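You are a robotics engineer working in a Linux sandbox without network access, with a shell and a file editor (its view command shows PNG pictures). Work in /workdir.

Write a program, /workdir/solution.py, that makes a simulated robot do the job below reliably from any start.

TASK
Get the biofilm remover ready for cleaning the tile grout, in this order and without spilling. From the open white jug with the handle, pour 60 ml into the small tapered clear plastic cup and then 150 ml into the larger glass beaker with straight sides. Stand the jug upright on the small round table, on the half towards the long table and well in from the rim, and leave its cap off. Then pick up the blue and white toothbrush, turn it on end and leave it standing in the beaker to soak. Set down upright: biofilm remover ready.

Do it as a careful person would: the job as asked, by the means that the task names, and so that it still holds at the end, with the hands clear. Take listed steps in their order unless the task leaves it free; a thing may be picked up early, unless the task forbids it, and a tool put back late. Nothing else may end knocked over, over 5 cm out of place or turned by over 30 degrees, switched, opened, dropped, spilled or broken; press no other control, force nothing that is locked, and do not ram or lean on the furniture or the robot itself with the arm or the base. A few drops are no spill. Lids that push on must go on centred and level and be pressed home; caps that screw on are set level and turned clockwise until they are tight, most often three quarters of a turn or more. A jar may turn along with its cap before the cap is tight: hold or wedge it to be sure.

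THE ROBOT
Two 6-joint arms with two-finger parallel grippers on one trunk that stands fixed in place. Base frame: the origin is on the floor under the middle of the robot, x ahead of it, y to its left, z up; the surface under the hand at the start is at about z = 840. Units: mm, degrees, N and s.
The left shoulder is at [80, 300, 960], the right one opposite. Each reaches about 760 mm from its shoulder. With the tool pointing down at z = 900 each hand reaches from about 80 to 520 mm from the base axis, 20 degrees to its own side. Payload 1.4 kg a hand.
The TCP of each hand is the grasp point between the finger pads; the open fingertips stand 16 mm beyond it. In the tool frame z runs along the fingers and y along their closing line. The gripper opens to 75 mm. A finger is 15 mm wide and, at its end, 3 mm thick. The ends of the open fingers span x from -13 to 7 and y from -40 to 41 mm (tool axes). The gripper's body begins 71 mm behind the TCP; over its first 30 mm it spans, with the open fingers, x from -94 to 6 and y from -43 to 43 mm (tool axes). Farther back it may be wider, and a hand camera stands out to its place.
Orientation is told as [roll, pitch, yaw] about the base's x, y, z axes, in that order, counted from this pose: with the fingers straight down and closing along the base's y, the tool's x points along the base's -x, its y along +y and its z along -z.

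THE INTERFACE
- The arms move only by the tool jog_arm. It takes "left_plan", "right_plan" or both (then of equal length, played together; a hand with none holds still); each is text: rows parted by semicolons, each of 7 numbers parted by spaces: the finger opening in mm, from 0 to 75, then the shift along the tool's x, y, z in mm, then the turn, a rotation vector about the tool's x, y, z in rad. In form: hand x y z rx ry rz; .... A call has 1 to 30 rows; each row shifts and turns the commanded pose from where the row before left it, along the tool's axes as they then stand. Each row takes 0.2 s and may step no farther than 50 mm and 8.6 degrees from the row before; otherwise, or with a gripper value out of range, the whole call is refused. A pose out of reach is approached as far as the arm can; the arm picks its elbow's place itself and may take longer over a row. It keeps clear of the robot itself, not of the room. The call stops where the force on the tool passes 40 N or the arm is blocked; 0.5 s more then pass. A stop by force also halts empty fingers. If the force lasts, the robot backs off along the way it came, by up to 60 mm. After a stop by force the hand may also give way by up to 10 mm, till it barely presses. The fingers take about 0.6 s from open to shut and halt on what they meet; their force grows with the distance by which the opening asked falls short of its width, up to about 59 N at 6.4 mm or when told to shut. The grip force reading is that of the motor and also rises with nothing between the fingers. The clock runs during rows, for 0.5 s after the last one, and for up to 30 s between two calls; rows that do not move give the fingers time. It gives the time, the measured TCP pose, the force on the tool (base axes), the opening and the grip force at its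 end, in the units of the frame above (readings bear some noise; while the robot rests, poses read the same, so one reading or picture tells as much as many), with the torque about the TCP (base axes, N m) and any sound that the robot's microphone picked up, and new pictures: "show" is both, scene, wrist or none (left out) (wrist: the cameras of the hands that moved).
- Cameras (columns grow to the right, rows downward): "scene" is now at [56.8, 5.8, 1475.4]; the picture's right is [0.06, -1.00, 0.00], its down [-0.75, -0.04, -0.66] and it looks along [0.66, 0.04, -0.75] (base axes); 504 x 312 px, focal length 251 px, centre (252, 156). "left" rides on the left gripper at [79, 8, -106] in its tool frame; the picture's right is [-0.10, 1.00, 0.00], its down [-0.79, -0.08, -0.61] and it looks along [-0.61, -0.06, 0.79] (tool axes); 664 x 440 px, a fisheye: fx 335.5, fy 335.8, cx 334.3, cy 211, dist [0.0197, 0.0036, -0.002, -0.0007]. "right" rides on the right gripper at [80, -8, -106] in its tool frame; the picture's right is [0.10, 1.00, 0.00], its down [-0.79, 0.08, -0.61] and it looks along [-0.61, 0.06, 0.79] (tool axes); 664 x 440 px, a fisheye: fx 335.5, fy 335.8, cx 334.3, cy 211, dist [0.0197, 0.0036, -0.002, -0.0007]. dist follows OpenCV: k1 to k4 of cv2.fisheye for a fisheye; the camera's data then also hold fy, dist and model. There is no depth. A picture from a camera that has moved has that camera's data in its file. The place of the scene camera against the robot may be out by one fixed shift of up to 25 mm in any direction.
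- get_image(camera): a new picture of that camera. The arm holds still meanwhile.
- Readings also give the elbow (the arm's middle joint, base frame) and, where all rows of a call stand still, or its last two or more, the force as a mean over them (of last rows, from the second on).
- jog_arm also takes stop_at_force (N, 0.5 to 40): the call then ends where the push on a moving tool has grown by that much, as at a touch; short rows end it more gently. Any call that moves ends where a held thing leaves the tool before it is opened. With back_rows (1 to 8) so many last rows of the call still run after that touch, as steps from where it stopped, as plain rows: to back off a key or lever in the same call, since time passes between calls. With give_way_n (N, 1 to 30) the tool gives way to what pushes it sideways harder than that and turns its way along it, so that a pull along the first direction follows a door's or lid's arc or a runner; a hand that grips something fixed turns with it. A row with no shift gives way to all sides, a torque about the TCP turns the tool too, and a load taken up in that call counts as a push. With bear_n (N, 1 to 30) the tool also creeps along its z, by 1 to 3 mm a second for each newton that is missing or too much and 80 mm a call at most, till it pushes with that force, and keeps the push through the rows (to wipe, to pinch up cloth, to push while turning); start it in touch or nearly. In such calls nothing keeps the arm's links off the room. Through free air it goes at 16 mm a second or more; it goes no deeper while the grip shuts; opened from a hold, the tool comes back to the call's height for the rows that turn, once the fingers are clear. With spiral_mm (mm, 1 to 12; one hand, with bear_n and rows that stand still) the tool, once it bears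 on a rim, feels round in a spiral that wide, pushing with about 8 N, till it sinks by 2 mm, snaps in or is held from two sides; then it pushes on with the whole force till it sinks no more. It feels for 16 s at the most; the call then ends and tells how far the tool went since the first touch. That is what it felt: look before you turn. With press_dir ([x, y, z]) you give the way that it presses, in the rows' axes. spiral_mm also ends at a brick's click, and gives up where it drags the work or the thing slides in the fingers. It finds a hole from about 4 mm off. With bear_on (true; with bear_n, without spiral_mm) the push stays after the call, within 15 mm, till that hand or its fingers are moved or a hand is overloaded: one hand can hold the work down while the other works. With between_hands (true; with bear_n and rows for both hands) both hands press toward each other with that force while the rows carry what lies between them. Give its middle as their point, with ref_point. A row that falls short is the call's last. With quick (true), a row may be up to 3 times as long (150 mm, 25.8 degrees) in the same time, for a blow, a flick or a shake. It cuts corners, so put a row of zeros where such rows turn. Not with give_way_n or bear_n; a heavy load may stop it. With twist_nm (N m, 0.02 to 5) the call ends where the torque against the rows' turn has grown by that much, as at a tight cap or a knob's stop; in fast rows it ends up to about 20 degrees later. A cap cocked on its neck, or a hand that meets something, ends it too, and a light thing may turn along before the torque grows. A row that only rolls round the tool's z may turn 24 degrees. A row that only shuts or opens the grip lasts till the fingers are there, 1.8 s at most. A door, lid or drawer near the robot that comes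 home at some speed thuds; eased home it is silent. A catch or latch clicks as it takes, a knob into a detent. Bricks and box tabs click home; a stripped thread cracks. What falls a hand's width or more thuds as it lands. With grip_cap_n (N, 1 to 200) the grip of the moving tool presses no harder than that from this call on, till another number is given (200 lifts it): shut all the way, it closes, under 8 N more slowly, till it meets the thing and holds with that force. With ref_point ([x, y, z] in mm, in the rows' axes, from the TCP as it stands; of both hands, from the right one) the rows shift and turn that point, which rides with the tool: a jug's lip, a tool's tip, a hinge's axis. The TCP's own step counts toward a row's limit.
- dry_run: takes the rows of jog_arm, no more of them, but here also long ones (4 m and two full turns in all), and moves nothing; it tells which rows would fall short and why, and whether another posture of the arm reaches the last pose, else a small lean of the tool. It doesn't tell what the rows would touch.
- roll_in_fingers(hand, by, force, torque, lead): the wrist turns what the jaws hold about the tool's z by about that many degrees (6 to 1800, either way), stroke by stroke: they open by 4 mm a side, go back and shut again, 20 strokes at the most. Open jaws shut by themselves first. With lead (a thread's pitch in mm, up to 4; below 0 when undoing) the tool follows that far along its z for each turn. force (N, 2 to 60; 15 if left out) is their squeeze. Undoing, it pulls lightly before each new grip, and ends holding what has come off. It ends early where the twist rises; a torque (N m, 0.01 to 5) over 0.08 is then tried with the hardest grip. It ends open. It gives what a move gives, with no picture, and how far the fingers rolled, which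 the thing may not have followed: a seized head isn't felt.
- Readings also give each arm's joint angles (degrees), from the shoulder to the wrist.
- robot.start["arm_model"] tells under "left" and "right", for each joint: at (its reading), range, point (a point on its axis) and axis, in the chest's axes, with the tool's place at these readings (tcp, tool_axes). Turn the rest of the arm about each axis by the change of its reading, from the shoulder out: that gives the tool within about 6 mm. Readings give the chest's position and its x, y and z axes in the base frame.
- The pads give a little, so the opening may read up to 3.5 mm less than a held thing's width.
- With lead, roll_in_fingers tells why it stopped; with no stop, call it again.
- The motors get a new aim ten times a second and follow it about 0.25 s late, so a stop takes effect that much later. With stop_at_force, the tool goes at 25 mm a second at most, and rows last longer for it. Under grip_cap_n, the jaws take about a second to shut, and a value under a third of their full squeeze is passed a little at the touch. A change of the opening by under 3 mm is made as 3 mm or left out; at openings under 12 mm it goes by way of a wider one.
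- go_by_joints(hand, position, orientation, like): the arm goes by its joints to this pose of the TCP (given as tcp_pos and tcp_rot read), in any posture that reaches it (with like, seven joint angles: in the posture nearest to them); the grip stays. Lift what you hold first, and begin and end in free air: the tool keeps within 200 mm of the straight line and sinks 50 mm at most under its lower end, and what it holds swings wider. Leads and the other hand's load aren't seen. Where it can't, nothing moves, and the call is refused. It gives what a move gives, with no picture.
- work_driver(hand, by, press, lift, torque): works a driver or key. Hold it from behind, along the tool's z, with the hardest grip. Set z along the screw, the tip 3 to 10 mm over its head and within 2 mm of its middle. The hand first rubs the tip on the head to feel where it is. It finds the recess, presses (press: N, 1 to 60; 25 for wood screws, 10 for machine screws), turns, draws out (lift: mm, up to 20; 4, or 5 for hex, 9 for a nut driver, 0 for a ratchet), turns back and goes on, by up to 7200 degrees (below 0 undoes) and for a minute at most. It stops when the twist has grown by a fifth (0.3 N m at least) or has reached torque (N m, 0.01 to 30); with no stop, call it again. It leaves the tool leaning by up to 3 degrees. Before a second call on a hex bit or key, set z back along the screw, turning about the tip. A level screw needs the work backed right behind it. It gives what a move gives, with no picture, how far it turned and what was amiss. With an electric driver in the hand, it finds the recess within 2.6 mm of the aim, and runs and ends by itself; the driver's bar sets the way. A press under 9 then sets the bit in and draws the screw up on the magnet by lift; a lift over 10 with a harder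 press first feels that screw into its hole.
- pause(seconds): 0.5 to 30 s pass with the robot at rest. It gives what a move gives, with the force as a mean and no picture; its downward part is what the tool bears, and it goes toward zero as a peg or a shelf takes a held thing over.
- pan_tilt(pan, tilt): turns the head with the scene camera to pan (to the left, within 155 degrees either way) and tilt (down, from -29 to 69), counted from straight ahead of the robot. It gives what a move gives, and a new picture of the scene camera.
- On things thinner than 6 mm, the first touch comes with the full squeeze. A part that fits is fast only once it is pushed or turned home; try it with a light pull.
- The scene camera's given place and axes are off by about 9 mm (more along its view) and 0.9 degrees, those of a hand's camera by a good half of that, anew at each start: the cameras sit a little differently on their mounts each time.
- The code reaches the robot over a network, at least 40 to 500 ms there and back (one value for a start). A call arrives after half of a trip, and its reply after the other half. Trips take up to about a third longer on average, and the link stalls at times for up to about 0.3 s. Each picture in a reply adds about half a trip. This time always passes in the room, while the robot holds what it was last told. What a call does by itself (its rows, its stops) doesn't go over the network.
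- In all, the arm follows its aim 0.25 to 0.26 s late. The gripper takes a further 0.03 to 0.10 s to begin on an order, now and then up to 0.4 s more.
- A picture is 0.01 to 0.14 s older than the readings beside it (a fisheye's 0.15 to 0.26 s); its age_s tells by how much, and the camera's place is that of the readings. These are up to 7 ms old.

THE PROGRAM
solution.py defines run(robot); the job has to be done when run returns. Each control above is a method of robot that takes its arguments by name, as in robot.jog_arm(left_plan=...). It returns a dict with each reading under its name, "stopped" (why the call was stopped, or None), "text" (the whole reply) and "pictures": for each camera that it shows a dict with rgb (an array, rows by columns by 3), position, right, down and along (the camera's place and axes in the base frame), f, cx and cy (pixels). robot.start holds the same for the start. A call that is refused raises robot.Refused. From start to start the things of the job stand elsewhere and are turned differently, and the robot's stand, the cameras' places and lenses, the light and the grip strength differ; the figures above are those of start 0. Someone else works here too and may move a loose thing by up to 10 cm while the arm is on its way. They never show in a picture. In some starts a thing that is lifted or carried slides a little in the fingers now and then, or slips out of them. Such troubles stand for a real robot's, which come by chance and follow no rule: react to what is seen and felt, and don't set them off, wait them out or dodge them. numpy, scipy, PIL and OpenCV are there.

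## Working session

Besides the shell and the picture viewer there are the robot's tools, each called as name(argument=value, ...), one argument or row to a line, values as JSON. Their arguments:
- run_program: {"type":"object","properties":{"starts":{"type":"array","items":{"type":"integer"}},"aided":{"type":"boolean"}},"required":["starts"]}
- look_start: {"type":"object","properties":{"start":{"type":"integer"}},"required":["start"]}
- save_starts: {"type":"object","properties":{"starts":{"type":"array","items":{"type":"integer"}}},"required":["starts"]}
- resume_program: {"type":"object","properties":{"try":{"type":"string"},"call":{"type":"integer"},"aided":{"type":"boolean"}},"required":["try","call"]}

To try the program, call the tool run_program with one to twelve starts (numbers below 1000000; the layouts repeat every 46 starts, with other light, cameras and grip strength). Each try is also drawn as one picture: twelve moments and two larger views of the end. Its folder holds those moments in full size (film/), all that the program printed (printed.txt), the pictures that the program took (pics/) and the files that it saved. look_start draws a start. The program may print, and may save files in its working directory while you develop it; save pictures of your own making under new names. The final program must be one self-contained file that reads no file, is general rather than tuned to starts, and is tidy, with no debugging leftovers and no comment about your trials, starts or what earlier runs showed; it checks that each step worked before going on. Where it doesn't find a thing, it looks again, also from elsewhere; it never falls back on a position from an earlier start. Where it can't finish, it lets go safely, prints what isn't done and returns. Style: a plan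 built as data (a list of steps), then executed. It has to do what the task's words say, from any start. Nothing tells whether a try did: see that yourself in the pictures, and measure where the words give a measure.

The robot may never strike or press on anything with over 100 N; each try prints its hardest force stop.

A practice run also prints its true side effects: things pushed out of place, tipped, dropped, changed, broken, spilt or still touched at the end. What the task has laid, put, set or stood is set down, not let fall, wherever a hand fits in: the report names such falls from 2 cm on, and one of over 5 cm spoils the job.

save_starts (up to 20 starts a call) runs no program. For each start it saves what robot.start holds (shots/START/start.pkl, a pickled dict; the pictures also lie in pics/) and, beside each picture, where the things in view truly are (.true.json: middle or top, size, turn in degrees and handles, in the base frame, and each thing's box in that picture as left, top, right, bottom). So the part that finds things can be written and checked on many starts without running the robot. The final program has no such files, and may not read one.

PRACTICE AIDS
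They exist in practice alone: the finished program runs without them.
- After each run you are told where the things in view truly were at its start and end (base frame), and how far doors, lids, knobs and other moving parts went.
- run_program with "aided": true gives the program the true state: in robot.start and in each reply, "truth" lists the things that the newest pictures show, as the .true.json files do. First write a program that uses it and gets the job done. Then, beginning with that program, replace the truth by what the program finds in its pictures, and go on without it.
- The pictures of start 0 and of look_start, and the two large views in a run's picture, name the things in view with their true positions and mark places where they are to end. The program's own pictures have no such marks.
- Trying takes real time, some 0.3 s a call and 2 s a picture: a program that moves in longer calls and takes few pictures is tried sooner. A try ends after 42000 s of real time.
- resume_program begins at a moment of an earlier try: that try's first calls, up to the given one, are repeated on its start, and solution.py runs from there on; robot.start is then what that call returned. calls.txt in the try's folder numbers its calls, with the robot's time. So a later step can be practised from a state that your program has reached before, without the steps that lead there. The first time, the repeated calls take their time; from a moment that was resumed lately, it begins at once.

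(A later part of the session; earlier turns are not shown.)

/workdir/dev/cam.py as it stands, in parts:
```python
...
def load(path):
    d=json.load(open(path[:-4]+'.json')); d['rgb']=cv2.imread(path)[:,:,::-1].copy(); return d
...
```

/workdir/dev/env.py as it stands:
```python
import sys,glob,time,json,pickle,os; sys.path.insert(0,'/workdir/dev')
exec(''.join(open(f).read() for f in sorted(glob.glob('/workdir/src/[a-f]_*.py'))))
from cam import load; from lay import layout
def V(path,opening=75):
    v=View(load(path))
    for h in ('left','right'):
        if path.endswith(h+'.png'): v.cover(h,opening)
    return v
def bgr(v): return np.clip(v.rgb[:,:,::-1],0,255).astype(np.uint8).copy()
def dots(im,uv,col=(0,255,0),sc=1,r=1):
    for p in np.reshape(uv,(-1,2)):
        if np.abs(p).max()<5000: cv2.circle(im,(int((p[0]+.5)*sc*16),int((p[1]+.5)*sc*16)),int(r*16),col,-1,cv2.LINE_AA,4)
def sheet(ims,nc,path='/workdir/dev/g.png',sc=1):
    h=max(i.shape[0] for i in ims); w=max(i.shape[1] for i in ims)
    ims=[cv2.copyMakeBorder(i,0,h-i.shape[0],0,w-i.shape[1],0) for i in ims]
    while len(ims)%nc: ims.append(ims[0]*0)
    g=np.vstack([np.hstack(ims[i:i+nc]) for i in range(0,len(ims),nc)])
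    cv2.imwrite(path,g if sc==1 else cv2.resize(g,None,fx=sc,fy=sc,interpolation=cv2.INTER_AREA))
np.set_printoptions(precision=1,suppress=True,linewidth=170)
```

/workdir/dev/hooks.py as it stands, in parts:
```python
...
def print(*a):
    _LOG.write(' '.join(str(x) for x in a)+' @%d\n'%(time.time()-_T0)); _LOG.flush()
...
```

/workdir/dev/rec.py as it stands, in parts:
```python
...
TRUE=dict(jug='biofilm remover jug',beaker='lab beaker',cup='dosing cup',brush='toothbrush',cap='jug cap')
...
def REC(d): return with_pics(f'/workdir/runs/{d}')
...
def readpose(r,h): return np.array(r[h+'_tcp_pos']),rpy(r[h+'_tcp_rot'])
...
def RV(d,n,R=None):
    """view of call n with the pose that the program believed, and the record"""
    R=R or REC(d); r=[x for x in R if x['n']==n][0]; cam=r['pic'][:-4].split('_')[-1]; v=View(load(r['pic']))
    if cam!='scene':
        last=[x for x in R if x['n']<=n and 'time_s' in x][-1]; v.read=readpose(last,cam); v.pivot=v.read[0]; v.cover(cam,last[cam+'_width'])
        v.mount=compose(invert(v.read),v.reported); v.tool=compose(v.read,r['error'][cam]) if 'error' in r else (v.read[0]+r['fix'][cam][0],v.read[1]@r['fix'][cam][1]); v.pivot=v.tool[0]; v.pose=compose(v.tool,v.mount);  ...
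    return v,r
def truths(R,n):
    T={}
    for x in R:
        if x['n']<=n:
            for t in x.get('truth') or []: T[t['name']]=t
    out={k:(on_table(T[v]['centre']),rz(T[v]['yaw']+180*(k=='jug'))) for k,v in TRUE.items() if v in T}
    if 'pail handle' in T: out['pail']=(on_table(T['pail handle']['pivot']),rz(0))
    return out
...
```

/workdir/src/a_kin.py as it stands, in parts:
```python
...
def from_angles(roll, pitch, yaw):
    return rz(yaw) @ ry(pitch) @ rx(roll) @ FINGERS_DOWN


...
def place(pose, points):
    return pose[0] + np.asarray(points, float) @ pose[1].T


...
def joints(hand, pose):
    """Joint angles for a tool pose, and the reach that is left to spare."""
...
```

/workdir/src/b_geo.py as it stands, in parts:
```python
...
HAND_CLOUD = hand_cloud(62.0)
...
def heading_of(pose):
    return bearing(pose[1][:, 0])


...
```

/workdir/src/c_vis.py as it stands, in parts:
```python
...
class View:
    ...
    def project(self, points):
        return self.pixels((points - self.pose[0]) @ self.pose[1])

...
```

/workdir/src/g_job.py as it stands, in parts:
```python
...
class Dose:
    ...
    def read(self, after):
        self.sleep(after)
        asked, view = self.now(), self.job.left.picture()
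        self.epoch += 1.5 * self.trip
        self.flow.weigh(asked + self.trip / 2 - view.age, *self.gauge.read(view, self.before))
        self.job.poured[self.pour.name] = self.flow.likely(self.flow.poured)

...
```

View /workdir/runs/026_start1/film.png

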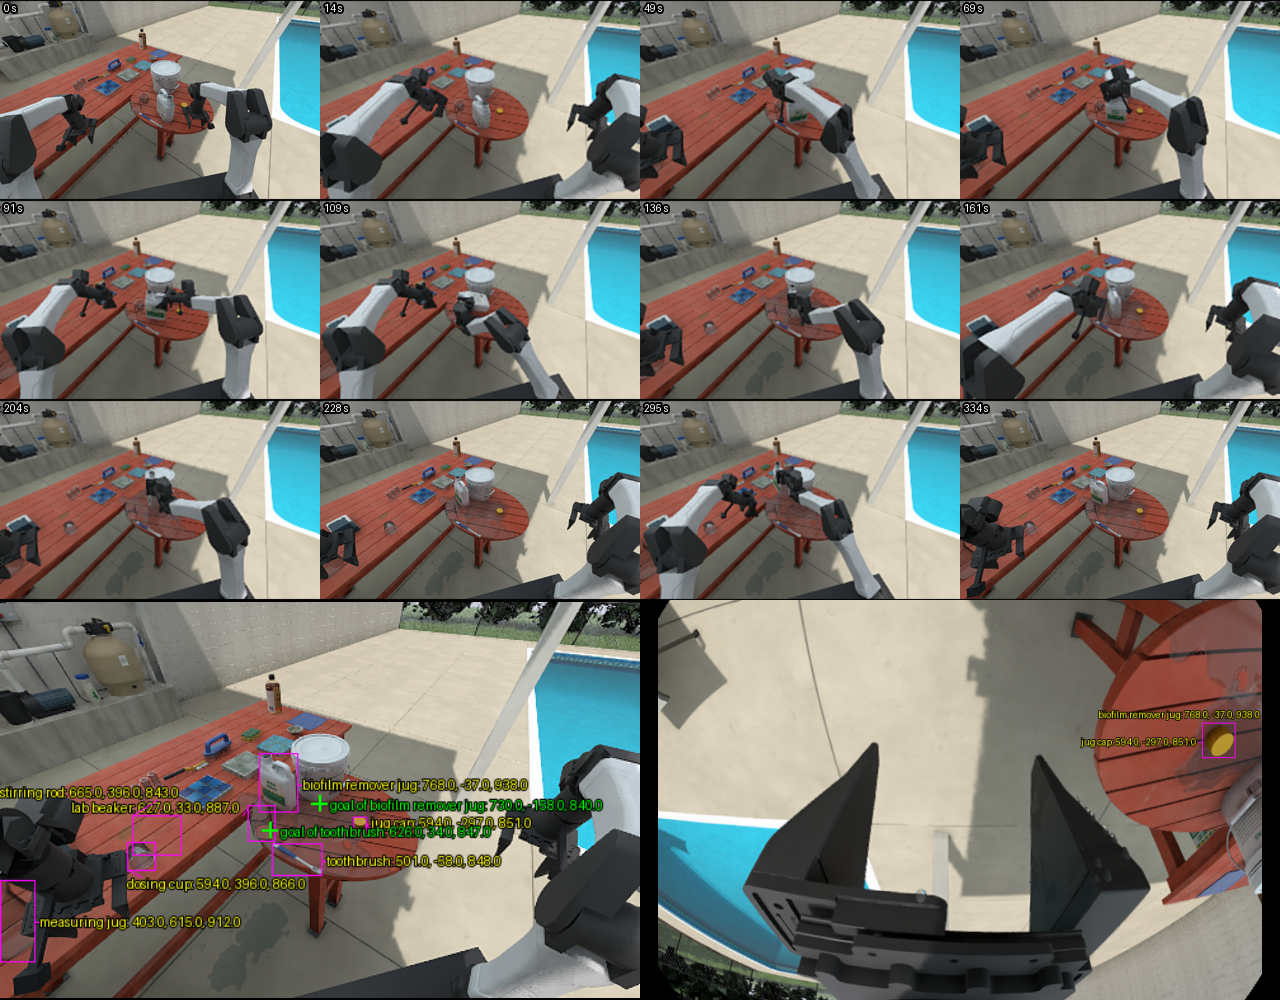

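```bash
cd /workdir && cat src/a_kin.py; cat dev/moves.py; cat dev/rec.py | head -60
```

```text
"""Doses the biofilm remover into the cup and the beaker, stands the jug back and puts the toothbrush in to soak.

Lengths are in mm, angles in degrees, poses are (position, rotation matrix) in the robot's base frame.
"""
import contextlib
import math
import time

import cv2
import numpy as np
from scipy.ndimage import gaussian_filter1d, maximum_filter1d
from scipy.optimize import least_squares
from scipy.spatial import cKDTree
from scipy.spatial.transform import Rotation


class Trouble(Exception):
    """A step could not be done."""


# ---------------------------------------------------------------- kinematics

TABLE = 840.0
UP = np.array([0.0, 0.0, 1.0])
FINGERS_DOWN = np.diag([-1.0, 1.0, -1.0])
ARM_BASE = {'left': np.array([60.0, 300.0, 960.0]), 'right': np.array([60.0, -300.0, 960.0])}
SHOULDER, UPPER_ARM, FOREARM, ELBOW_OFFSET, WRIST = 20.0, 264.0, 252.2, 13.77, 74.0
WRIST_TO_TCP = np.array([44.0, 0.0, 166.3])
JOINT_LOW = np.array([-148.0, -88.0, 15.0, -88.0, -88.0, -118.0])
JOINT_HIGH = np.array([148.0, 118.0, 175.0, 88.0, 88.0, 118.0])
STIFFNESS = np.array([80.0, 80.0, 80.0, 10.0, 10.0, 10.0])
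CAMERA_ON_TOOL = {'left': np.array([79.0, 8.0, -106.0]), 'right': np.array([80.0, -8.0, -106.0])}


def rx(angle):
    c, s = math.cos(math.radians(angle)), math.sin(math.radians(angle))
    return np.array([[1, 0, 0], [0, c, -s], [0, s, c]])


def ry(angle):
    c, s = math.cos(math.radians(angle)), math.sin(math.radians(angle))
    return np.array([[c, 0, s], [0, 1, 0], [-s, 0, c]])


def rz(angle):
    c, s = math.cos(math.radians(angle)), math.sin(math.radians(angle))
    return np.array([[c, -s, 0], [s, c, 0], [0, 0, 1]])


def turn(vector):
    return Rotation.from_rotvec(np.radians(vector)).as_matrix()


def turn_of(matrix):
    return np.degrees(Rotation.from_matrix(matrix).as_rotvec())


def wrap(angle):
    return (angle + 180.0) % 360.0 - 180.0


def bearing(vector):
    return math.degrees(math.atan2(vector[1], vector[0]))


def towards(azimuth):
    return rz(azimuth)[:, 0]


def on_table(xy, height=0.0):
    return np.array([xy[0], xy[1], TABLE + height])


def aim(azimuth, dip):
    """Tool rotation with the fingers along an azimuth, dipped below level, closing horizontally."""
    return rz(azimuth) @ ry(dip - 90) @ FINGERS_DOWN


def from_angles(roll, pitch, yaw):
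    return rz(yaw) @ ry(pitch) @ rx(roll) @ FINGERS_DOWN


def angles_of(rot):
    """Roll, pitch and yaw of a tool rotation; sound also where the fingers are level."""
    m = rot @ FINGERS_DOWN
    yaw, pitch = bearing(m[:, 0]), math.degrees(math.atan2(-m[2, 0], math.hypot(m[0, 0], m[1, 0])))
    return [bearing((ry(-pitch) @ rz(-yaw) @ m)[1:, 1]), pitch, yaw]


def compose(a, b):
    return a[0] + a[1] @ b[0], a[1] @ b[1]


def invert(a):
    return -a[1].T @ a[0], a[1].T


def place(pose, points):
    return pose[0] + np.asarray(points, float) @ pose[1].T


def blend(a, b, share):
    return a[0] + share * (b[0] - a[0]), a[1] @ turn(share * turn_of(a[1].T @ b[1]))


def chain(hand, q):
    """Tool pose, and a point on each joint's axis with its direction."""
    yaw = rz(q[0])
    shoulder = ARM_BASE[hand] + SHOULDER * yaw[:, 0]
    elbow = shoulder + UPPER_ARM * (yaw @ ry(q[1]))[:, 2]
    wrist = elbow + FOREARM * (yaw @ ry(q[1] + q[2] - ELBOW_OFFSET))[:, 2]
    link = yaw @ ry(q[1] + q[2] + q[3])
    centre = wrist + WRIST * link[:, 2]
    rot = link @ rx(q[4]) @ rz(q[5])
    points = np.array([ARM_BASE[hand], shoulder, elbow, wrist, centre, centre])
    axes = np.array([UP, yaw[:, 1], yaw[:, 1], yaw[:, 1], link[:, 0], rot[:, 2]])
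    return (centre + rot @ WRIST_TO_TCP, rot), points, axes


def joints(hand, pose):
    """Joint angles for a tool pose, and the reach that is left to spare."""
    centre = pose[0] - pose[1] @ WRIST_TO_TCP - ARM_BASE[hand]
    yaw = bearing(centre)
    m = rz(-yaw) @ pose[1]
    slope = math.degrees(math.atan2(m[0, 2], m[2, 2]))
    slope += 360 * (slope < -60)
    out = math.hypot(centre[0], centre[1]) - SHOULDER - WRIST * math.sin(math.radians(slope))
    high = centre[2] - WRIST * math.cos(math.radians(slope))
    span = math.hypot(out, high)
    bend = math.acos(min(1.0, max(-1.0, (span ** 2 - UPPER_ARM ** 2 - FOREARM ** 2) / (2 * UPPER_ARM * FOREARM))))
    lean = math.degrees(math.atan2(out, high)
                        - math.atan2(FOREARM * math.sin(bend), UPPER_ARM + FOREARM * math.cos(bend)))
    elbow = math.degrees(bend) + ELBOW_OFFSET
    swing = math.degrees(math.asin(min(1.0, max(-1.0, -m[1, 2]))))
    roll = math.degrees(math.atan2(m[1, 0], m[1, 1]))
    return np.array([yaw, lean, elbow, slope - lean - elbow, swing, roll]), UPPER_ARM + FOREARM - span


def ease(hand, pose):
    """How far a pose lies within the arm's limits: in mm of reach, a degree of a joint counting as 2 mm."""
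    q, spare = joints(hand, pose)
    return min(spare, 2 * np.min(JOINT_HIGH - q), 2 * np.min(np.delete(q - JOINT_LOW, 2)))


def give(hand, q, centre_of_mass):
    """Degrees by which each joint yields to one newton hanging at a point of the tool."""
    pose, points, axes = chain(hand, q)
    torque = np.sum(axes * np.cross(place(pose, centre_of_mass) - points, -UP), axis=1) / 1000
    return np.degrees(torque / STIFFNESS)
exec(open('/workdir/dev/rec.py').read())
for d in sys.argv[1:]:
    R=pickle.load(open(f'/workdir/runs/{d}/rec.pkl','rb')); last={}; t=0
    for r in R:
        t=r.get('time_s',t)
        for x in r.get('truth') or []:
            n=x['name']
            if n in TRUE.values() and 'jug'!=n[-3:] and n!='toothbrush' or (n in TRUE.values() and not any(s in '/'.join(r['stack']) for s in('twist','grasp','carry','bring','sight','see_load','set_down','lay','soak','dose')) and r.get('grip') is None):
                c=np.array(x['centre'])
                if n in last and np.linalg.norm(c-last[n][0])>4: print(d,n,'moved',c-last[n][0],'between call',last[n][1],'t=%.0f'%last[n][2],'and',r['n'],'t=%.0f'%t,'/'.join(r['stack'][-4:]))
                last[n]=(c,r['n'],t)
exec(open('/workdir/dev/env.py').read())
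TRUE=dict(jug='biofilm remover jug',beaker='lab beaker',cup='dosing cup',brush='toothbrush',cap='jug cap')
from cam import with_pics
def REC(d): return with_pics(f'/workdir/runs/{d}')
def rpy(r): return rz(r[2])@ry(r[1])@rx(r[0])@FINGERS_DOWN
def readpose(r,h): return np.array(r[h+'_tcp_pos']),rpy(r[h+'_tcp_rot'])
def tr(r,n):
    for t in r.get('truth') or []:
        if t['name']==TRUE.get(n,n): return t
def true_jug(t,R0):
    c=np.array(t['centre']); hv=np.array(t['handles'][0])-c
    def res(w):
        R=turn(w)@R0
        return np.r_[R@[-28.5,0,84]-hv,1.5*wrap(bearing(-R[:,0])-t['yaw']),1.5*(math.degrees(math.acos(min(1,R[2,2])))-t['tilt'])]
    R=turn(least_squares(res,np.zeros(3)+1e-2).x)@R0
    return c-R@[0,0,98],R
def RV(d,n,R=None):
    """view of call n with the pose that the program believed, and the record"""
    R=R or REC(d); r=[x for x in R if x['n']==n][0]; cam=r['pic'][:-4].split('_')[-1]; v=View(load(r['pic']))
    if cam!='scene':
        last=[x for x in R if x['n']<=n and 'time_s' in x][-1]; v.read=readpose(last,cam); v.pivot=v.read[0]; v.cover(cam,last[cam+'_width'])
        v.mount=compose(invert(v.read),v.reported); v.tool=compose(v.read,r['error'][cam]) if 'error' in r else (v.read[0]+r['fix'][cam][0],v.read[1]@r['fix'][cam][1]); v.pivot=v.tool[0]; v.pose=compose(v.tool,v.mount); v.time=last['time_s']
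    return v,r
def truths(R,n):
    T={}
    for x in R:
        if x['n']<=n:
            for t in x.get('truth') or []: T[t['name']]=t
    out={k:(on_table(T[v]['centre']),rz(T[v]['yaw']+180*(k=='jug'))) for k,v in TRUE.items() if v in T}
    if 'pail handle' in T: out['pail']=(on_table(T['pail handle']['pivot']),rz(0))
    return out
def show(im,v,thing,pose,col=(0,255,0),sc=1,r=.7):
    eye=place(invert(pose),v.pose[0]); o=thing.outline(eye)
    if len(o): dots(im,v.project(place(pose,o[:,:3])),col,sc,r)
    else: dots(im,v.project(place(pose,thing.marks(eye)[0][1])),col,sc,r)
def crop(im,uv,w=100,h=None):
    h=h or w; u,v=np.clip(uv,[w,h],[im.shape[1]-w,im.shape[0]-h]).astype(int); return im[v-h:v+h,u-w:u+w].copy()
```

```bash
cd /workdir && cat dev/hooks.py | head -70; cat > dev/jj.py <<'E'
exec(open('/workdir/dev/rec.py').read())
d,a,b=sys.argv[1],int(sys.argv[2]),int(sys.argv[3])
R=pickle.load(open(f'/workdir/runs/{d}/rec.pkl','rb'))
np.set_printoptions(precision=1,suppress=True,linewidth=200)
for r in R:
    if a<=r['n']<=b and 'time_s' in r:
        k=r.get('kw') or r.get('args') or {}
        s=''
        if 'position' in k: s='cmd %s'%joints('right',(np.array(k['position']),from_angles(*k['orientation'])))[0]
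        print(r['n'],s,'got',np.array(r['right_joint angles']),'F',np.array(r['right_force']),'M',np.array(r['right_moment']),(r['stopped'] or '')[:30])
E
python3 - <<'E'
import pickle
R=pickle.load(open('/workdir/runs/026_start1/rec.pkl','rb'))
print([r for r in R if r['n']==78][0].keys())
E
```

```text
# ======================= development hooks (never in the final program)
import os, sys, time, pickle, threading, traceback
_wd=threading.Timer(WATCHDOG,lambda: os._exit(3)); _wd.daemon=True; _wd.start()
_T0=time.time(); _LOG=open('log.txt','w'); _REC=[]
np.set_printoptions(precision=1,suppress=True,linewidth=200)
def print(*a):
    _LOG.write(' '.join(str(x) for x in a)+' @%d\n'%(time.time()-_T0)); _LOG.flush()
TRUE=dict(pail=None,jug='biofilm remover jug',beaker='lab beaker',cup='dosing cup',brush='toothbrush',cap='jug cap')
class Spy:
    def __init__(s,robot):
        s._r=robot; s.start=robot.start; s.Refused=robot.Refused; s.n=0; s.truth={}; s.seen={}; s.eat(robot.start); s.job=None; pickle.dump(robot.start,open('start.pkl','wb'))
    def eat(s,r):
        for t in r.get('truth') or []: s.truth[t['name']]=t; s.seen[t['name']]=s.n
    def __getattr__(s,name):
        f=getattr(s._r,name)
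        def call(**k):
            s.n+=1
            assert s.n<1500
            try: r=f(**k)
            except s.Refused as e:
                _REC.append(dict(n=s.n,call=name,args=k,refused=str(e),stack=[])); print('%3d REFUSED'%s.n,name,e,k if name!='jog_arm' else ''); raise
            s.eat(r); s.last=r
            st=[x.name for x in traceback.extract_stack()[:-1] if x.name not in('<module>','call','run','_run')][-5:]
            rec={kk:v for kk,v in r.items() if kk not in('pictures','text')}; rec.update(n=s.n,call=name,args=k,stack=st,real=time.time()-_T0)
            j=s.job
            if j is not None: rec.update(places=dict(j.places),table=j.table,fix={a.hand:(a.offset,a.twist) for a in(j.left,j.right)},grip=j.load and j.load.grip,brush_grip=j.brush_grip,tag=getattr(j,'tag',None))
            _REC.append(rec)
            if s.n%4==0: s.dump()
            h=k.get('hand') or k.get('camera') or ('left' if 'left_plan' in k else 'right'); h=h if h!='scene' else 'right'
            if 'time_s' not in r: print('%3d %s %s'%(s.n,name,k),'/'.join(st[-4:])); return r
            print('%3d t=%.1f %s %s'%(s.n,r['time_s'],name,h),'/'.join(st[-3:]),r[h+'_tcp_pos'],'w',r[h+'_width'],'F',r[h+'_force'],('STOPPED '+str(r['stopped'])) if r.get('stopped') else '')
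            return r
        return call
    def dump(s): pickle.dump(_REC,open('rec.pkl','wb'))
def true_pose(spy,name):
    if name=='pail': return on_table(np.array(spy.truth['pail handle']['pivot'])),rz(0)
    t=spy.truth[TRUE[name]]
    return on_table(t['centre']),rz(t['yaw']+180*(name=='jug'))
def true_jug(spy,R0):
    t=spy.truth[TRUE['jug']]; c=np.array(t['centre']); hv=np.array(t['handles'][0])-c
    def res(w):
        R=turn(w)@R0
        return np.r_[R@[-28.5,0,84]-hv,1.5*wrap(bearing(-R[:,0])-t['yaw']),1.5*(math.degrees(math.acos(min(1,R[2,2])))-t['tilt'])]
    R=turn(least_squares(res,np.zeros(3)+1e-2).x)@R0
    return c-R@[0,0,98],R
_init=Job.__init__
def _init2(s,robot): _init(s,robot); robot.job=s
Job.__init__=_init2
_move=Load.move
def _move2(s,jug,borne=1.0):
    try: return _move(s,jug,borne)
    finally:
        p=s.pose; print('      load err',p[0]-jug[0],turn_of(p[1]@jug[1].T),'dq',joints('right',s.arm.read)[0]-joints('right',s.arm.as_read(compose(jug,s.grip)))[0],'borne',borne)
Load.move=_move2
_run=run
def run(robot):
    spy=Spy(robot)
    try: _run(spy)
    except BaseException: print('## EXC',traceback.format_exc())
    finally: spy.dump(); print('## END')
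dict_keys(['stopped', 'time_s', 'left_tcp_pos', 'left_tcp_rot', 'left_force', 'left_moment', 'left_width', 'left_finger_force', 'left_joint angles', 'left_elbow', 'right_tcp_pos', 'right_tcp_rot', 'right_force', 'right_moment', 'right_width', 'right_finger_force', 'right_joint angles', 'right_elbow', 'chest position', 'chest axes', 'head pan, tilt', 'truth', 'n', 'call', 'args', 'stack', 'real', 'places', 'table', 'fix', 'grip', 'brush_grip', 'tag'])
```

```bash
cd /workdir && python3 dev/jj.py 026_start1 58 97
```

```text
58 cmd [ 25.6  26.   95.1 -34.6  28.3   2.8] got [ 25.5  28.6   0.   98.8 -24.5 117.2   3. ] F [-9.3 -5.9 -8. ] M [0.  0.1 0.1] 
60 cmd [ 28.6  28.7  90.4 -31.7  34.7 -13. ] got [ 28.3  31.5   0.   93.5 -22.  122.9 -11.3] F [-6.6 -4.7 -9.3] M [0.3 0.  0.1] 
62 cmd [ 31.3  32.9  88.6 -35.1  39.8 -28.8] got [ 31.1  35.5   0.   92.1 -25.6 127.3 -26.2] F [-7.8 -5.3 -8.1] M [0.3 0.2 0.1] 
64 cmd [ 34.   38.4  84.6 -36.6  45.2 -44.1] got [ 33.8  40.7   0.   88.  -28.4 132.6 -40.5] F [-8.  -5.7 -9.4] M [0.4 0.1 0.1] 
67 cmd [ 33.3  35.5  89.8 -41.5  45.1 -43.8] got [ 33.5  40.3   0.   92.  -33.3 132.9 -40.6] F [ 4.8  3.5 -7.6] M [0.3 0.2 0.1] 
70 cmd [ 33.1  45.3  93.5 -56.9  46.2 -69.8] got [ 33.5  47.1   0.   94.6 -50.2 134.9 -65.3] F [-2.5 -1.2 -3.7] M [0.5 0.3 0.1] 
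73  got [ 33.5  47.1   0.   94.6 -50.3 134.9 -65.2] F [-0.4  0.2 -4.5] M [0.5 0.3 0.2] 
77  got [ 33.5  47.2   0.   94.7 -50.4 134.9 -65.2] F [-0.9  0.6 -4.5] M [0.5 0.3 0.2] 
78 cmd [ 34.6  48.6  91.5 -58.3  49.  -72.7] got [ 34.5  49.4   0.   93.4 -54.9 138.3 -67.1] F [-0.8 -2.7 -3.7] M [0.8 0.2 0.1] 
80 cmd [ 34.5  49.4  93.2 -56.1  48.2 -73.3] got [ 34.4  49.6   0.   93.5 -55.3 138.2 -67.4] F [-0.3 -0.4  0. ] M [ 0.9  0.3 -0. ] 
82 cmd [ 34.5  50.1  93.8 -53.6  48.4 -73.9] got [ 34.4  49.6   0.   93.5 -55.1 138.2 -67.1] F [0.9 0.8 0.4] M [1.2 0.4 0.1] 
84 cmd [ 34.4  50.8  94.3 -51.2  48.6 -74.7] got [ 34.4  49.7   0.   93.5 -55.  138.3 -67.2] F [3.  1.9 0.9] M [ 1.4  0.4 -0. ] 
86 cmd [ 34.5  51.5  94.8 -48.9  48.7 -75.5] got [ 34.5  49.8   0.   93.6 -55.  138.4 -67.2] F [-0.2 -0.7  4.2] M [1.7 0.4 0.1] 
88 cmd [ 34.4  52.1  95.2 -46.5  48.7 -76.4] got [ 34.4  49.7   0.   93.6 -54.8 138.3 -67.2] F [2.9 2.5 3.1] M [1.9 0.5 0. ] 
90 cmd [ 34.4  52.7  95.7 -44.4  48.7 -77.4] got [ 34.4  49.8   0.   93.6 -54.5 138.4 -67.7] F [ 0.3 -0.2  4. ] M [2.  0.5 0.1] 
92 cmd [ 34.4  53.4  96.1 -42.7  48.6 -78.8] got [ 34.5  53.4   0.   96.  -48.  138.7 -74.5] F [0.3 0.6 0.1] M [ 0.1 -0.2 -0.1] stopped (right hand): the forc
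93 cmd [ 34.9  46.8  99.5 -49.9  50.8 -91.4] got [ 34.7  49.8   0.  100.1 -48.2 138.9 -87.9] F [ 6.4  2.8 -8.6] M [ 0.5  0.1 -0.1] 
95 cmd [ 31.7  34.4 100.3 -36.5  46.1 -61.6] got [ 31.7  36.    0.  100.8 -34.2 135.  -60.1] F [ 3.   1.7 -5.8] M [ 0.2 -0.1  0. ] 
97 cmd [ 28.5  28.5 101.3 -38.4  40.8 -35.4] got [ 28.7  31.    0.  101.8 -34.5 130.4 -34. ] F [ 0.9  1.1 -5.6] M [ 0.2 -0.   0. ] 
```

```bash
cd /workdir && cat dev/pics.py dev/env.py; python3 - <<'E'
exec(open('/workdir/dev/rec.py').read())
R=REC('026_start1')
np.set_printoptions(precision=1,suppress=True,linewidth=200)
for n in (66,72,79,91):
    T=truths(R,n); print(n,{k:(v[0][:2],round(heading_of(v))) for k,v in T.items()})
    r=[x for x in R if x['n']==n][0]; print('   bel',{k:(v[0][:2],round(heading_of(v))) for k,v in r['places'].items()})
    print([ (t['name'],t['centre'],t.get('tilt')) for t in r.get('truth') or [] if t['name'] in TRUE.values()])
ims=[]
for n in (69,72,91,71):
    v,r=RV('026_start1',n,R); ims.append(bgr(v.rgb))
sheet(ims,2)
E
```

```text
"""pics.py ncol scale run:filter[:cam] ...  -> dev/g.png"""
exec(open('/workdir/dev/rec.py').read())
nc,sc=int(sys.argv[1]),float(sys.argv[2]); ims=[]
for a in sys.argv[3:]:
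    d,f,*c=a.split(':')
    for r in REC(d):
        if 'pic' in r and (f=='' or any(x in r['stack'] or x==str(r['n']) for x in f.split(','))) and (not c or c[0] in r['pic'].split('/')[-1]):
            im=cv2.imread(r['pic']); cv2.putText(im,'%s %d %s %s'%(d[4:],r['n'],r['pic'][-9:-4],'/'.join(r['stack'][-3:])),(3,16),0,0.55,(0,255,255),2); ims.append(im)
sheet(ims,nc,sc=sc); print(len(ims))
import sys,glob,time,json,pickle,os; sys.path.insert(0,'/workdir/dev')
exec(''.join(open(f).read() for f in sorted(glob.glob('/workdir/src/[a-f]_*.py'))))
from cam import load; from lay import layout
def V(path,opening=75):
    v=View(load(path))
    for h in ('left','right'):
        if path.endswith(h+'.png'): v.cover(h,opening)
    return v
def bgr(v): return np.clip(v.rgb[:,:,::-1],0,255).astype(np.uint8).copy()
def dots(im,uv,col=(0,255,0),sc=1,r=1):
    for p in np.reshape(uv,(-1,2)):
        if np.abs(p).max()<5000: cv2.circle(im,(int((p[0]+.5)*sc*16),int((p[1]+.5)*sc*16)),int(r*16),col,-1,cv2.LINE_AA,4)
def sheet(ims,nc,path='/workdir/dev/g.png',sc=1):
    h=max(i.shape[0] for i in ims); w=max(i.shape[1] for i in ims)
    ims=[cv2.copyMakeBorder(i,0,h-i.shape[0],0,w-i.shape[1],0) for i in ims]
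    while len(ims)%nc: ims.append(ims[0]*0)
    g=np.vstack([np.hstack(ims[i:i+nc]) for i in range(0,len(ims),nc)])
    cv2.imwrite(path,g if sc==1 else cv2.resize(g,None,fx=sc,fy=sc,interpolation=cv2.INTER_AREA))
np.set_printoptions(precision=1,suppress=True,linewidth=170)
66 {'jug': (array([641., -97.]), -1), 'beaker': (array([621.,  32.]), 135), 'cup': (array([681., -30.]), -126), 'brush': (array([516., -49.]), -135), 'cap': (array([ 594., -297.]), 135), 'pail': (array([ 823., -204.]), 0)}
   bel {'pail': (array([ 831.9, -201.4]), -2), 'brush': (array([519.5, -50.2]), -136), 'cap': (array([ 595.4, -295.3]), -5), 'beaker': (array([630.1,  32.7]), 6), 'cup': (array([688.2, -25.8]), 10)}
[('biofilm remover jug', [641.0, -97.0, 964.0], 48), ('dosing cup', [681.0, -30.0, 874.0], 0), ('lab beaker', [621.0, 32.0, 887.0], 0), ('toothbrush', [516.0, -49.0, 848.0], 0), ('jug cap', [594.0, -297.0, 851.0], 0)]
72 {'jug': (array([ 638., -118.]), -1), 'beaker': (array([622.,  31.]), 135), 'cup': (array([681., -30.]), -126), 'brush': (array([516., -49.]), -135), 'cap': (array([ 594., -297.]), 135), 'pail': (array([ 824., -204.]), 0)}
   bel {'pail': (array([ 831.9, -201.4]), -2), 'brush': (array([519.5, -50.2]), -136), 'cap': (array([ 595.4, -295.3]), -5), 'beaker': (array([630.1,  32.7]), 6), 'cup': (array([688.2, -25.8]), 10)}
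[('biofilm remover jug', [638.0, -118.0, 944.0], 67), ('dosing cup', [681.0, -30.0, 874.0], 0), ('lab beaker', [622.0, 31.0, 888.0], 0), ('toothbrush', [516.0, -49.0, 848.0], 0), ('jug cap', [594.0, -297.0, 851.0], 0)]
79 {'jug': (array([ 636., -118.]), -3), 'beaker': (array([626.,  32.]), 134), 'cup': (array([681., -30.]), -126), 'brush': (array([516., -49.]), -135), 'cap': (array([ 594., -297.]), 135), 'pail': (array([ 824., -204.]), 0)}
   bel {'pail': (array([ 831.9, -201.4]), -2), 'brush': (array([519.5, -50.2]), -136), 'cap': (array([ 595.4, -295.3]), -5), 'beaker': (array([630.1,  32.7]), 6), 'cup': (array([688.2, -25.8]), 10)}
[('biofilm remover jug', [636.0, -118.0, 945.0], 67), ('dosing cup', [681.0, -30.0, 874.0], 0), ('lab beaker', [626.0, 32.0, 887.0], 0), ('toothbrush', [516.0, -49.0, 848.0], 0), ('jug cap', [594.0, -297.0, 851.0], 0)]
91 {'jug': (array([ 635., -119.]), -4), 'beaker': (array([626.,  32.]), 134), 'cup': (array([681., -30.]), -126), 'brush': (array([516., -49.]), -135), 'cap': (array([ 594., -297.]), 135), 'pail': (array([ 824., -204.]), 0)}
   bel {'pail': (array([ 831.9, -201.4]), -2), 'brush': (array([519.5, -50.2]), -136), 'cap': (array([ 595.4, -295.3]), -5), 'beaker': (array([630.1,  32.7]), 6), 'cup': (array([688.2, -25.8]), 10)}
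[('biofilm remover jug', [635.0, -119.0, 946.0], 68), ('dosing cup', [681.0, -30.0, 874.0], 0), ('lab beaker', [626.0, 32.0, 888.0], 0), ('toothbrush', [516.0, -49.0, 848.0], 0), ('jug cap', [594.0, -297.0, 851.0], 0)]Traceback (most recent call last):
  File "<stdin>", line 10, in <module>
  File "<string>", line 9, in bgr
AttributeError: 'numpy.ndarray' object has no attribute 'rgb'
```

View /workdir/dev/g.png

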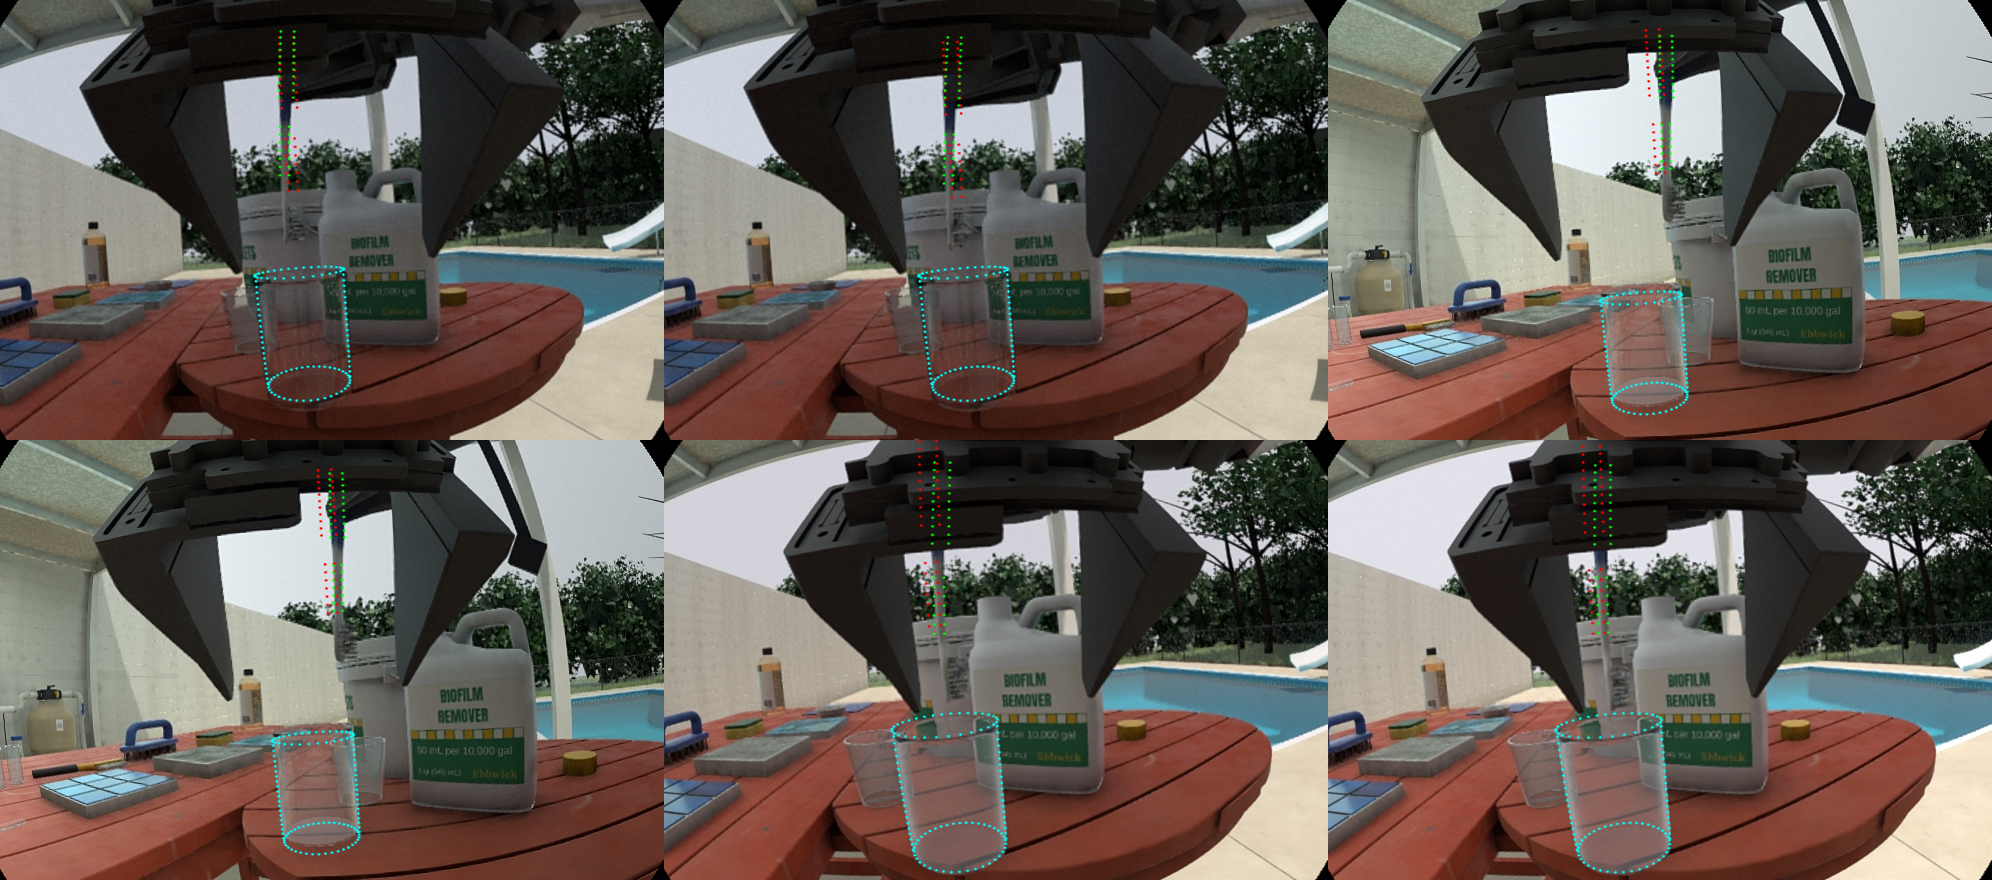

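```bash
cd /workdir && python3 - <<'E'
exec(open('/workdir/dev/rec.py').read())
R=REC('026_start1')
ims=[]
for n in (69,72,91):
    v,r=RV('026_start1',n,R); im=cv2.resize(bgr(v),None,fx=1.4,fy=1.4,interpolation=cv2.INTER_CUBIC)
    last=[x for x in R if x['n']<=n and 'time_s' in x][-1]; rd=readpose(last,'right'); rr=[x for x in R if x['n']==n+1][0]
    off,tw=rr['fix']['right']; tool=(rd[0]+off,rd[1]@tw)
    if n!=91: dots(im,v.project(place(tool,HAND_CLOUD)),(0,255,0),1.4,1.2)
    ims.append(im)
v,r=RV('026_start1',71,R); ims.append(cv2.resize(bgr(v),None,fx=1.4,fy=1.4))
sheet(ims,2)
E
grep -n "HAND_CLOUD\|def hand_cloud" -A12 src/b_geo.py | head -80
```

```text
50:def hand_cloud(opening):
51-    """Points on the fingers, the gripper's body and its camera, in the tool's frame."""
52-    fingers = [[x, side * (opening / 2 + 3 + 19 * t), 16 - 87 * t] for t in np.linspace(0, 1, 7)
53-               for x in np.linspace(-13 - 81 * t, 7, 6) for side in (-1, 1)]
54-    return np.vstack([fingers, HAND_BODY])
55-
56-
57:HAND_CLOUD = hand_cloud(62.0)
58-
59-
60-def arm_cloud(hand, pose):
61-    """Points on the hand and around the forearm."""
62-    _, points, _ = chain(hand, joints(hand, pose)[0])
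63-    line = np.vstack([np.linspace(points[2], points[3], 10), np.linspace(points[3], points[4], 3)])
64:    return np.vstack([place(pose, HAND_CLOUD)] + [line + 38 * way for way in np.r_[np.eye(3), -np.eye(3)]])
65-
66-
67-def headroom(points, posts, side, floor=0.0):
68-    """Least height of the points over the table and over the posts (x, y, radius, height) that they come near."""
69-    below = np.full(len(points), floor)
70-    for x, y, radius, height in posts:
71-        near = (points[:, 0] - x) ** 2 + (points[:, 1] - y) ** 2 < (radius + side) ** 2
72-        below[near] = np.maximum(below[near], height)
73-    return np.min(points[:, 2] - TABLE - below)
74-
75-
76-def room(points, posts):
```

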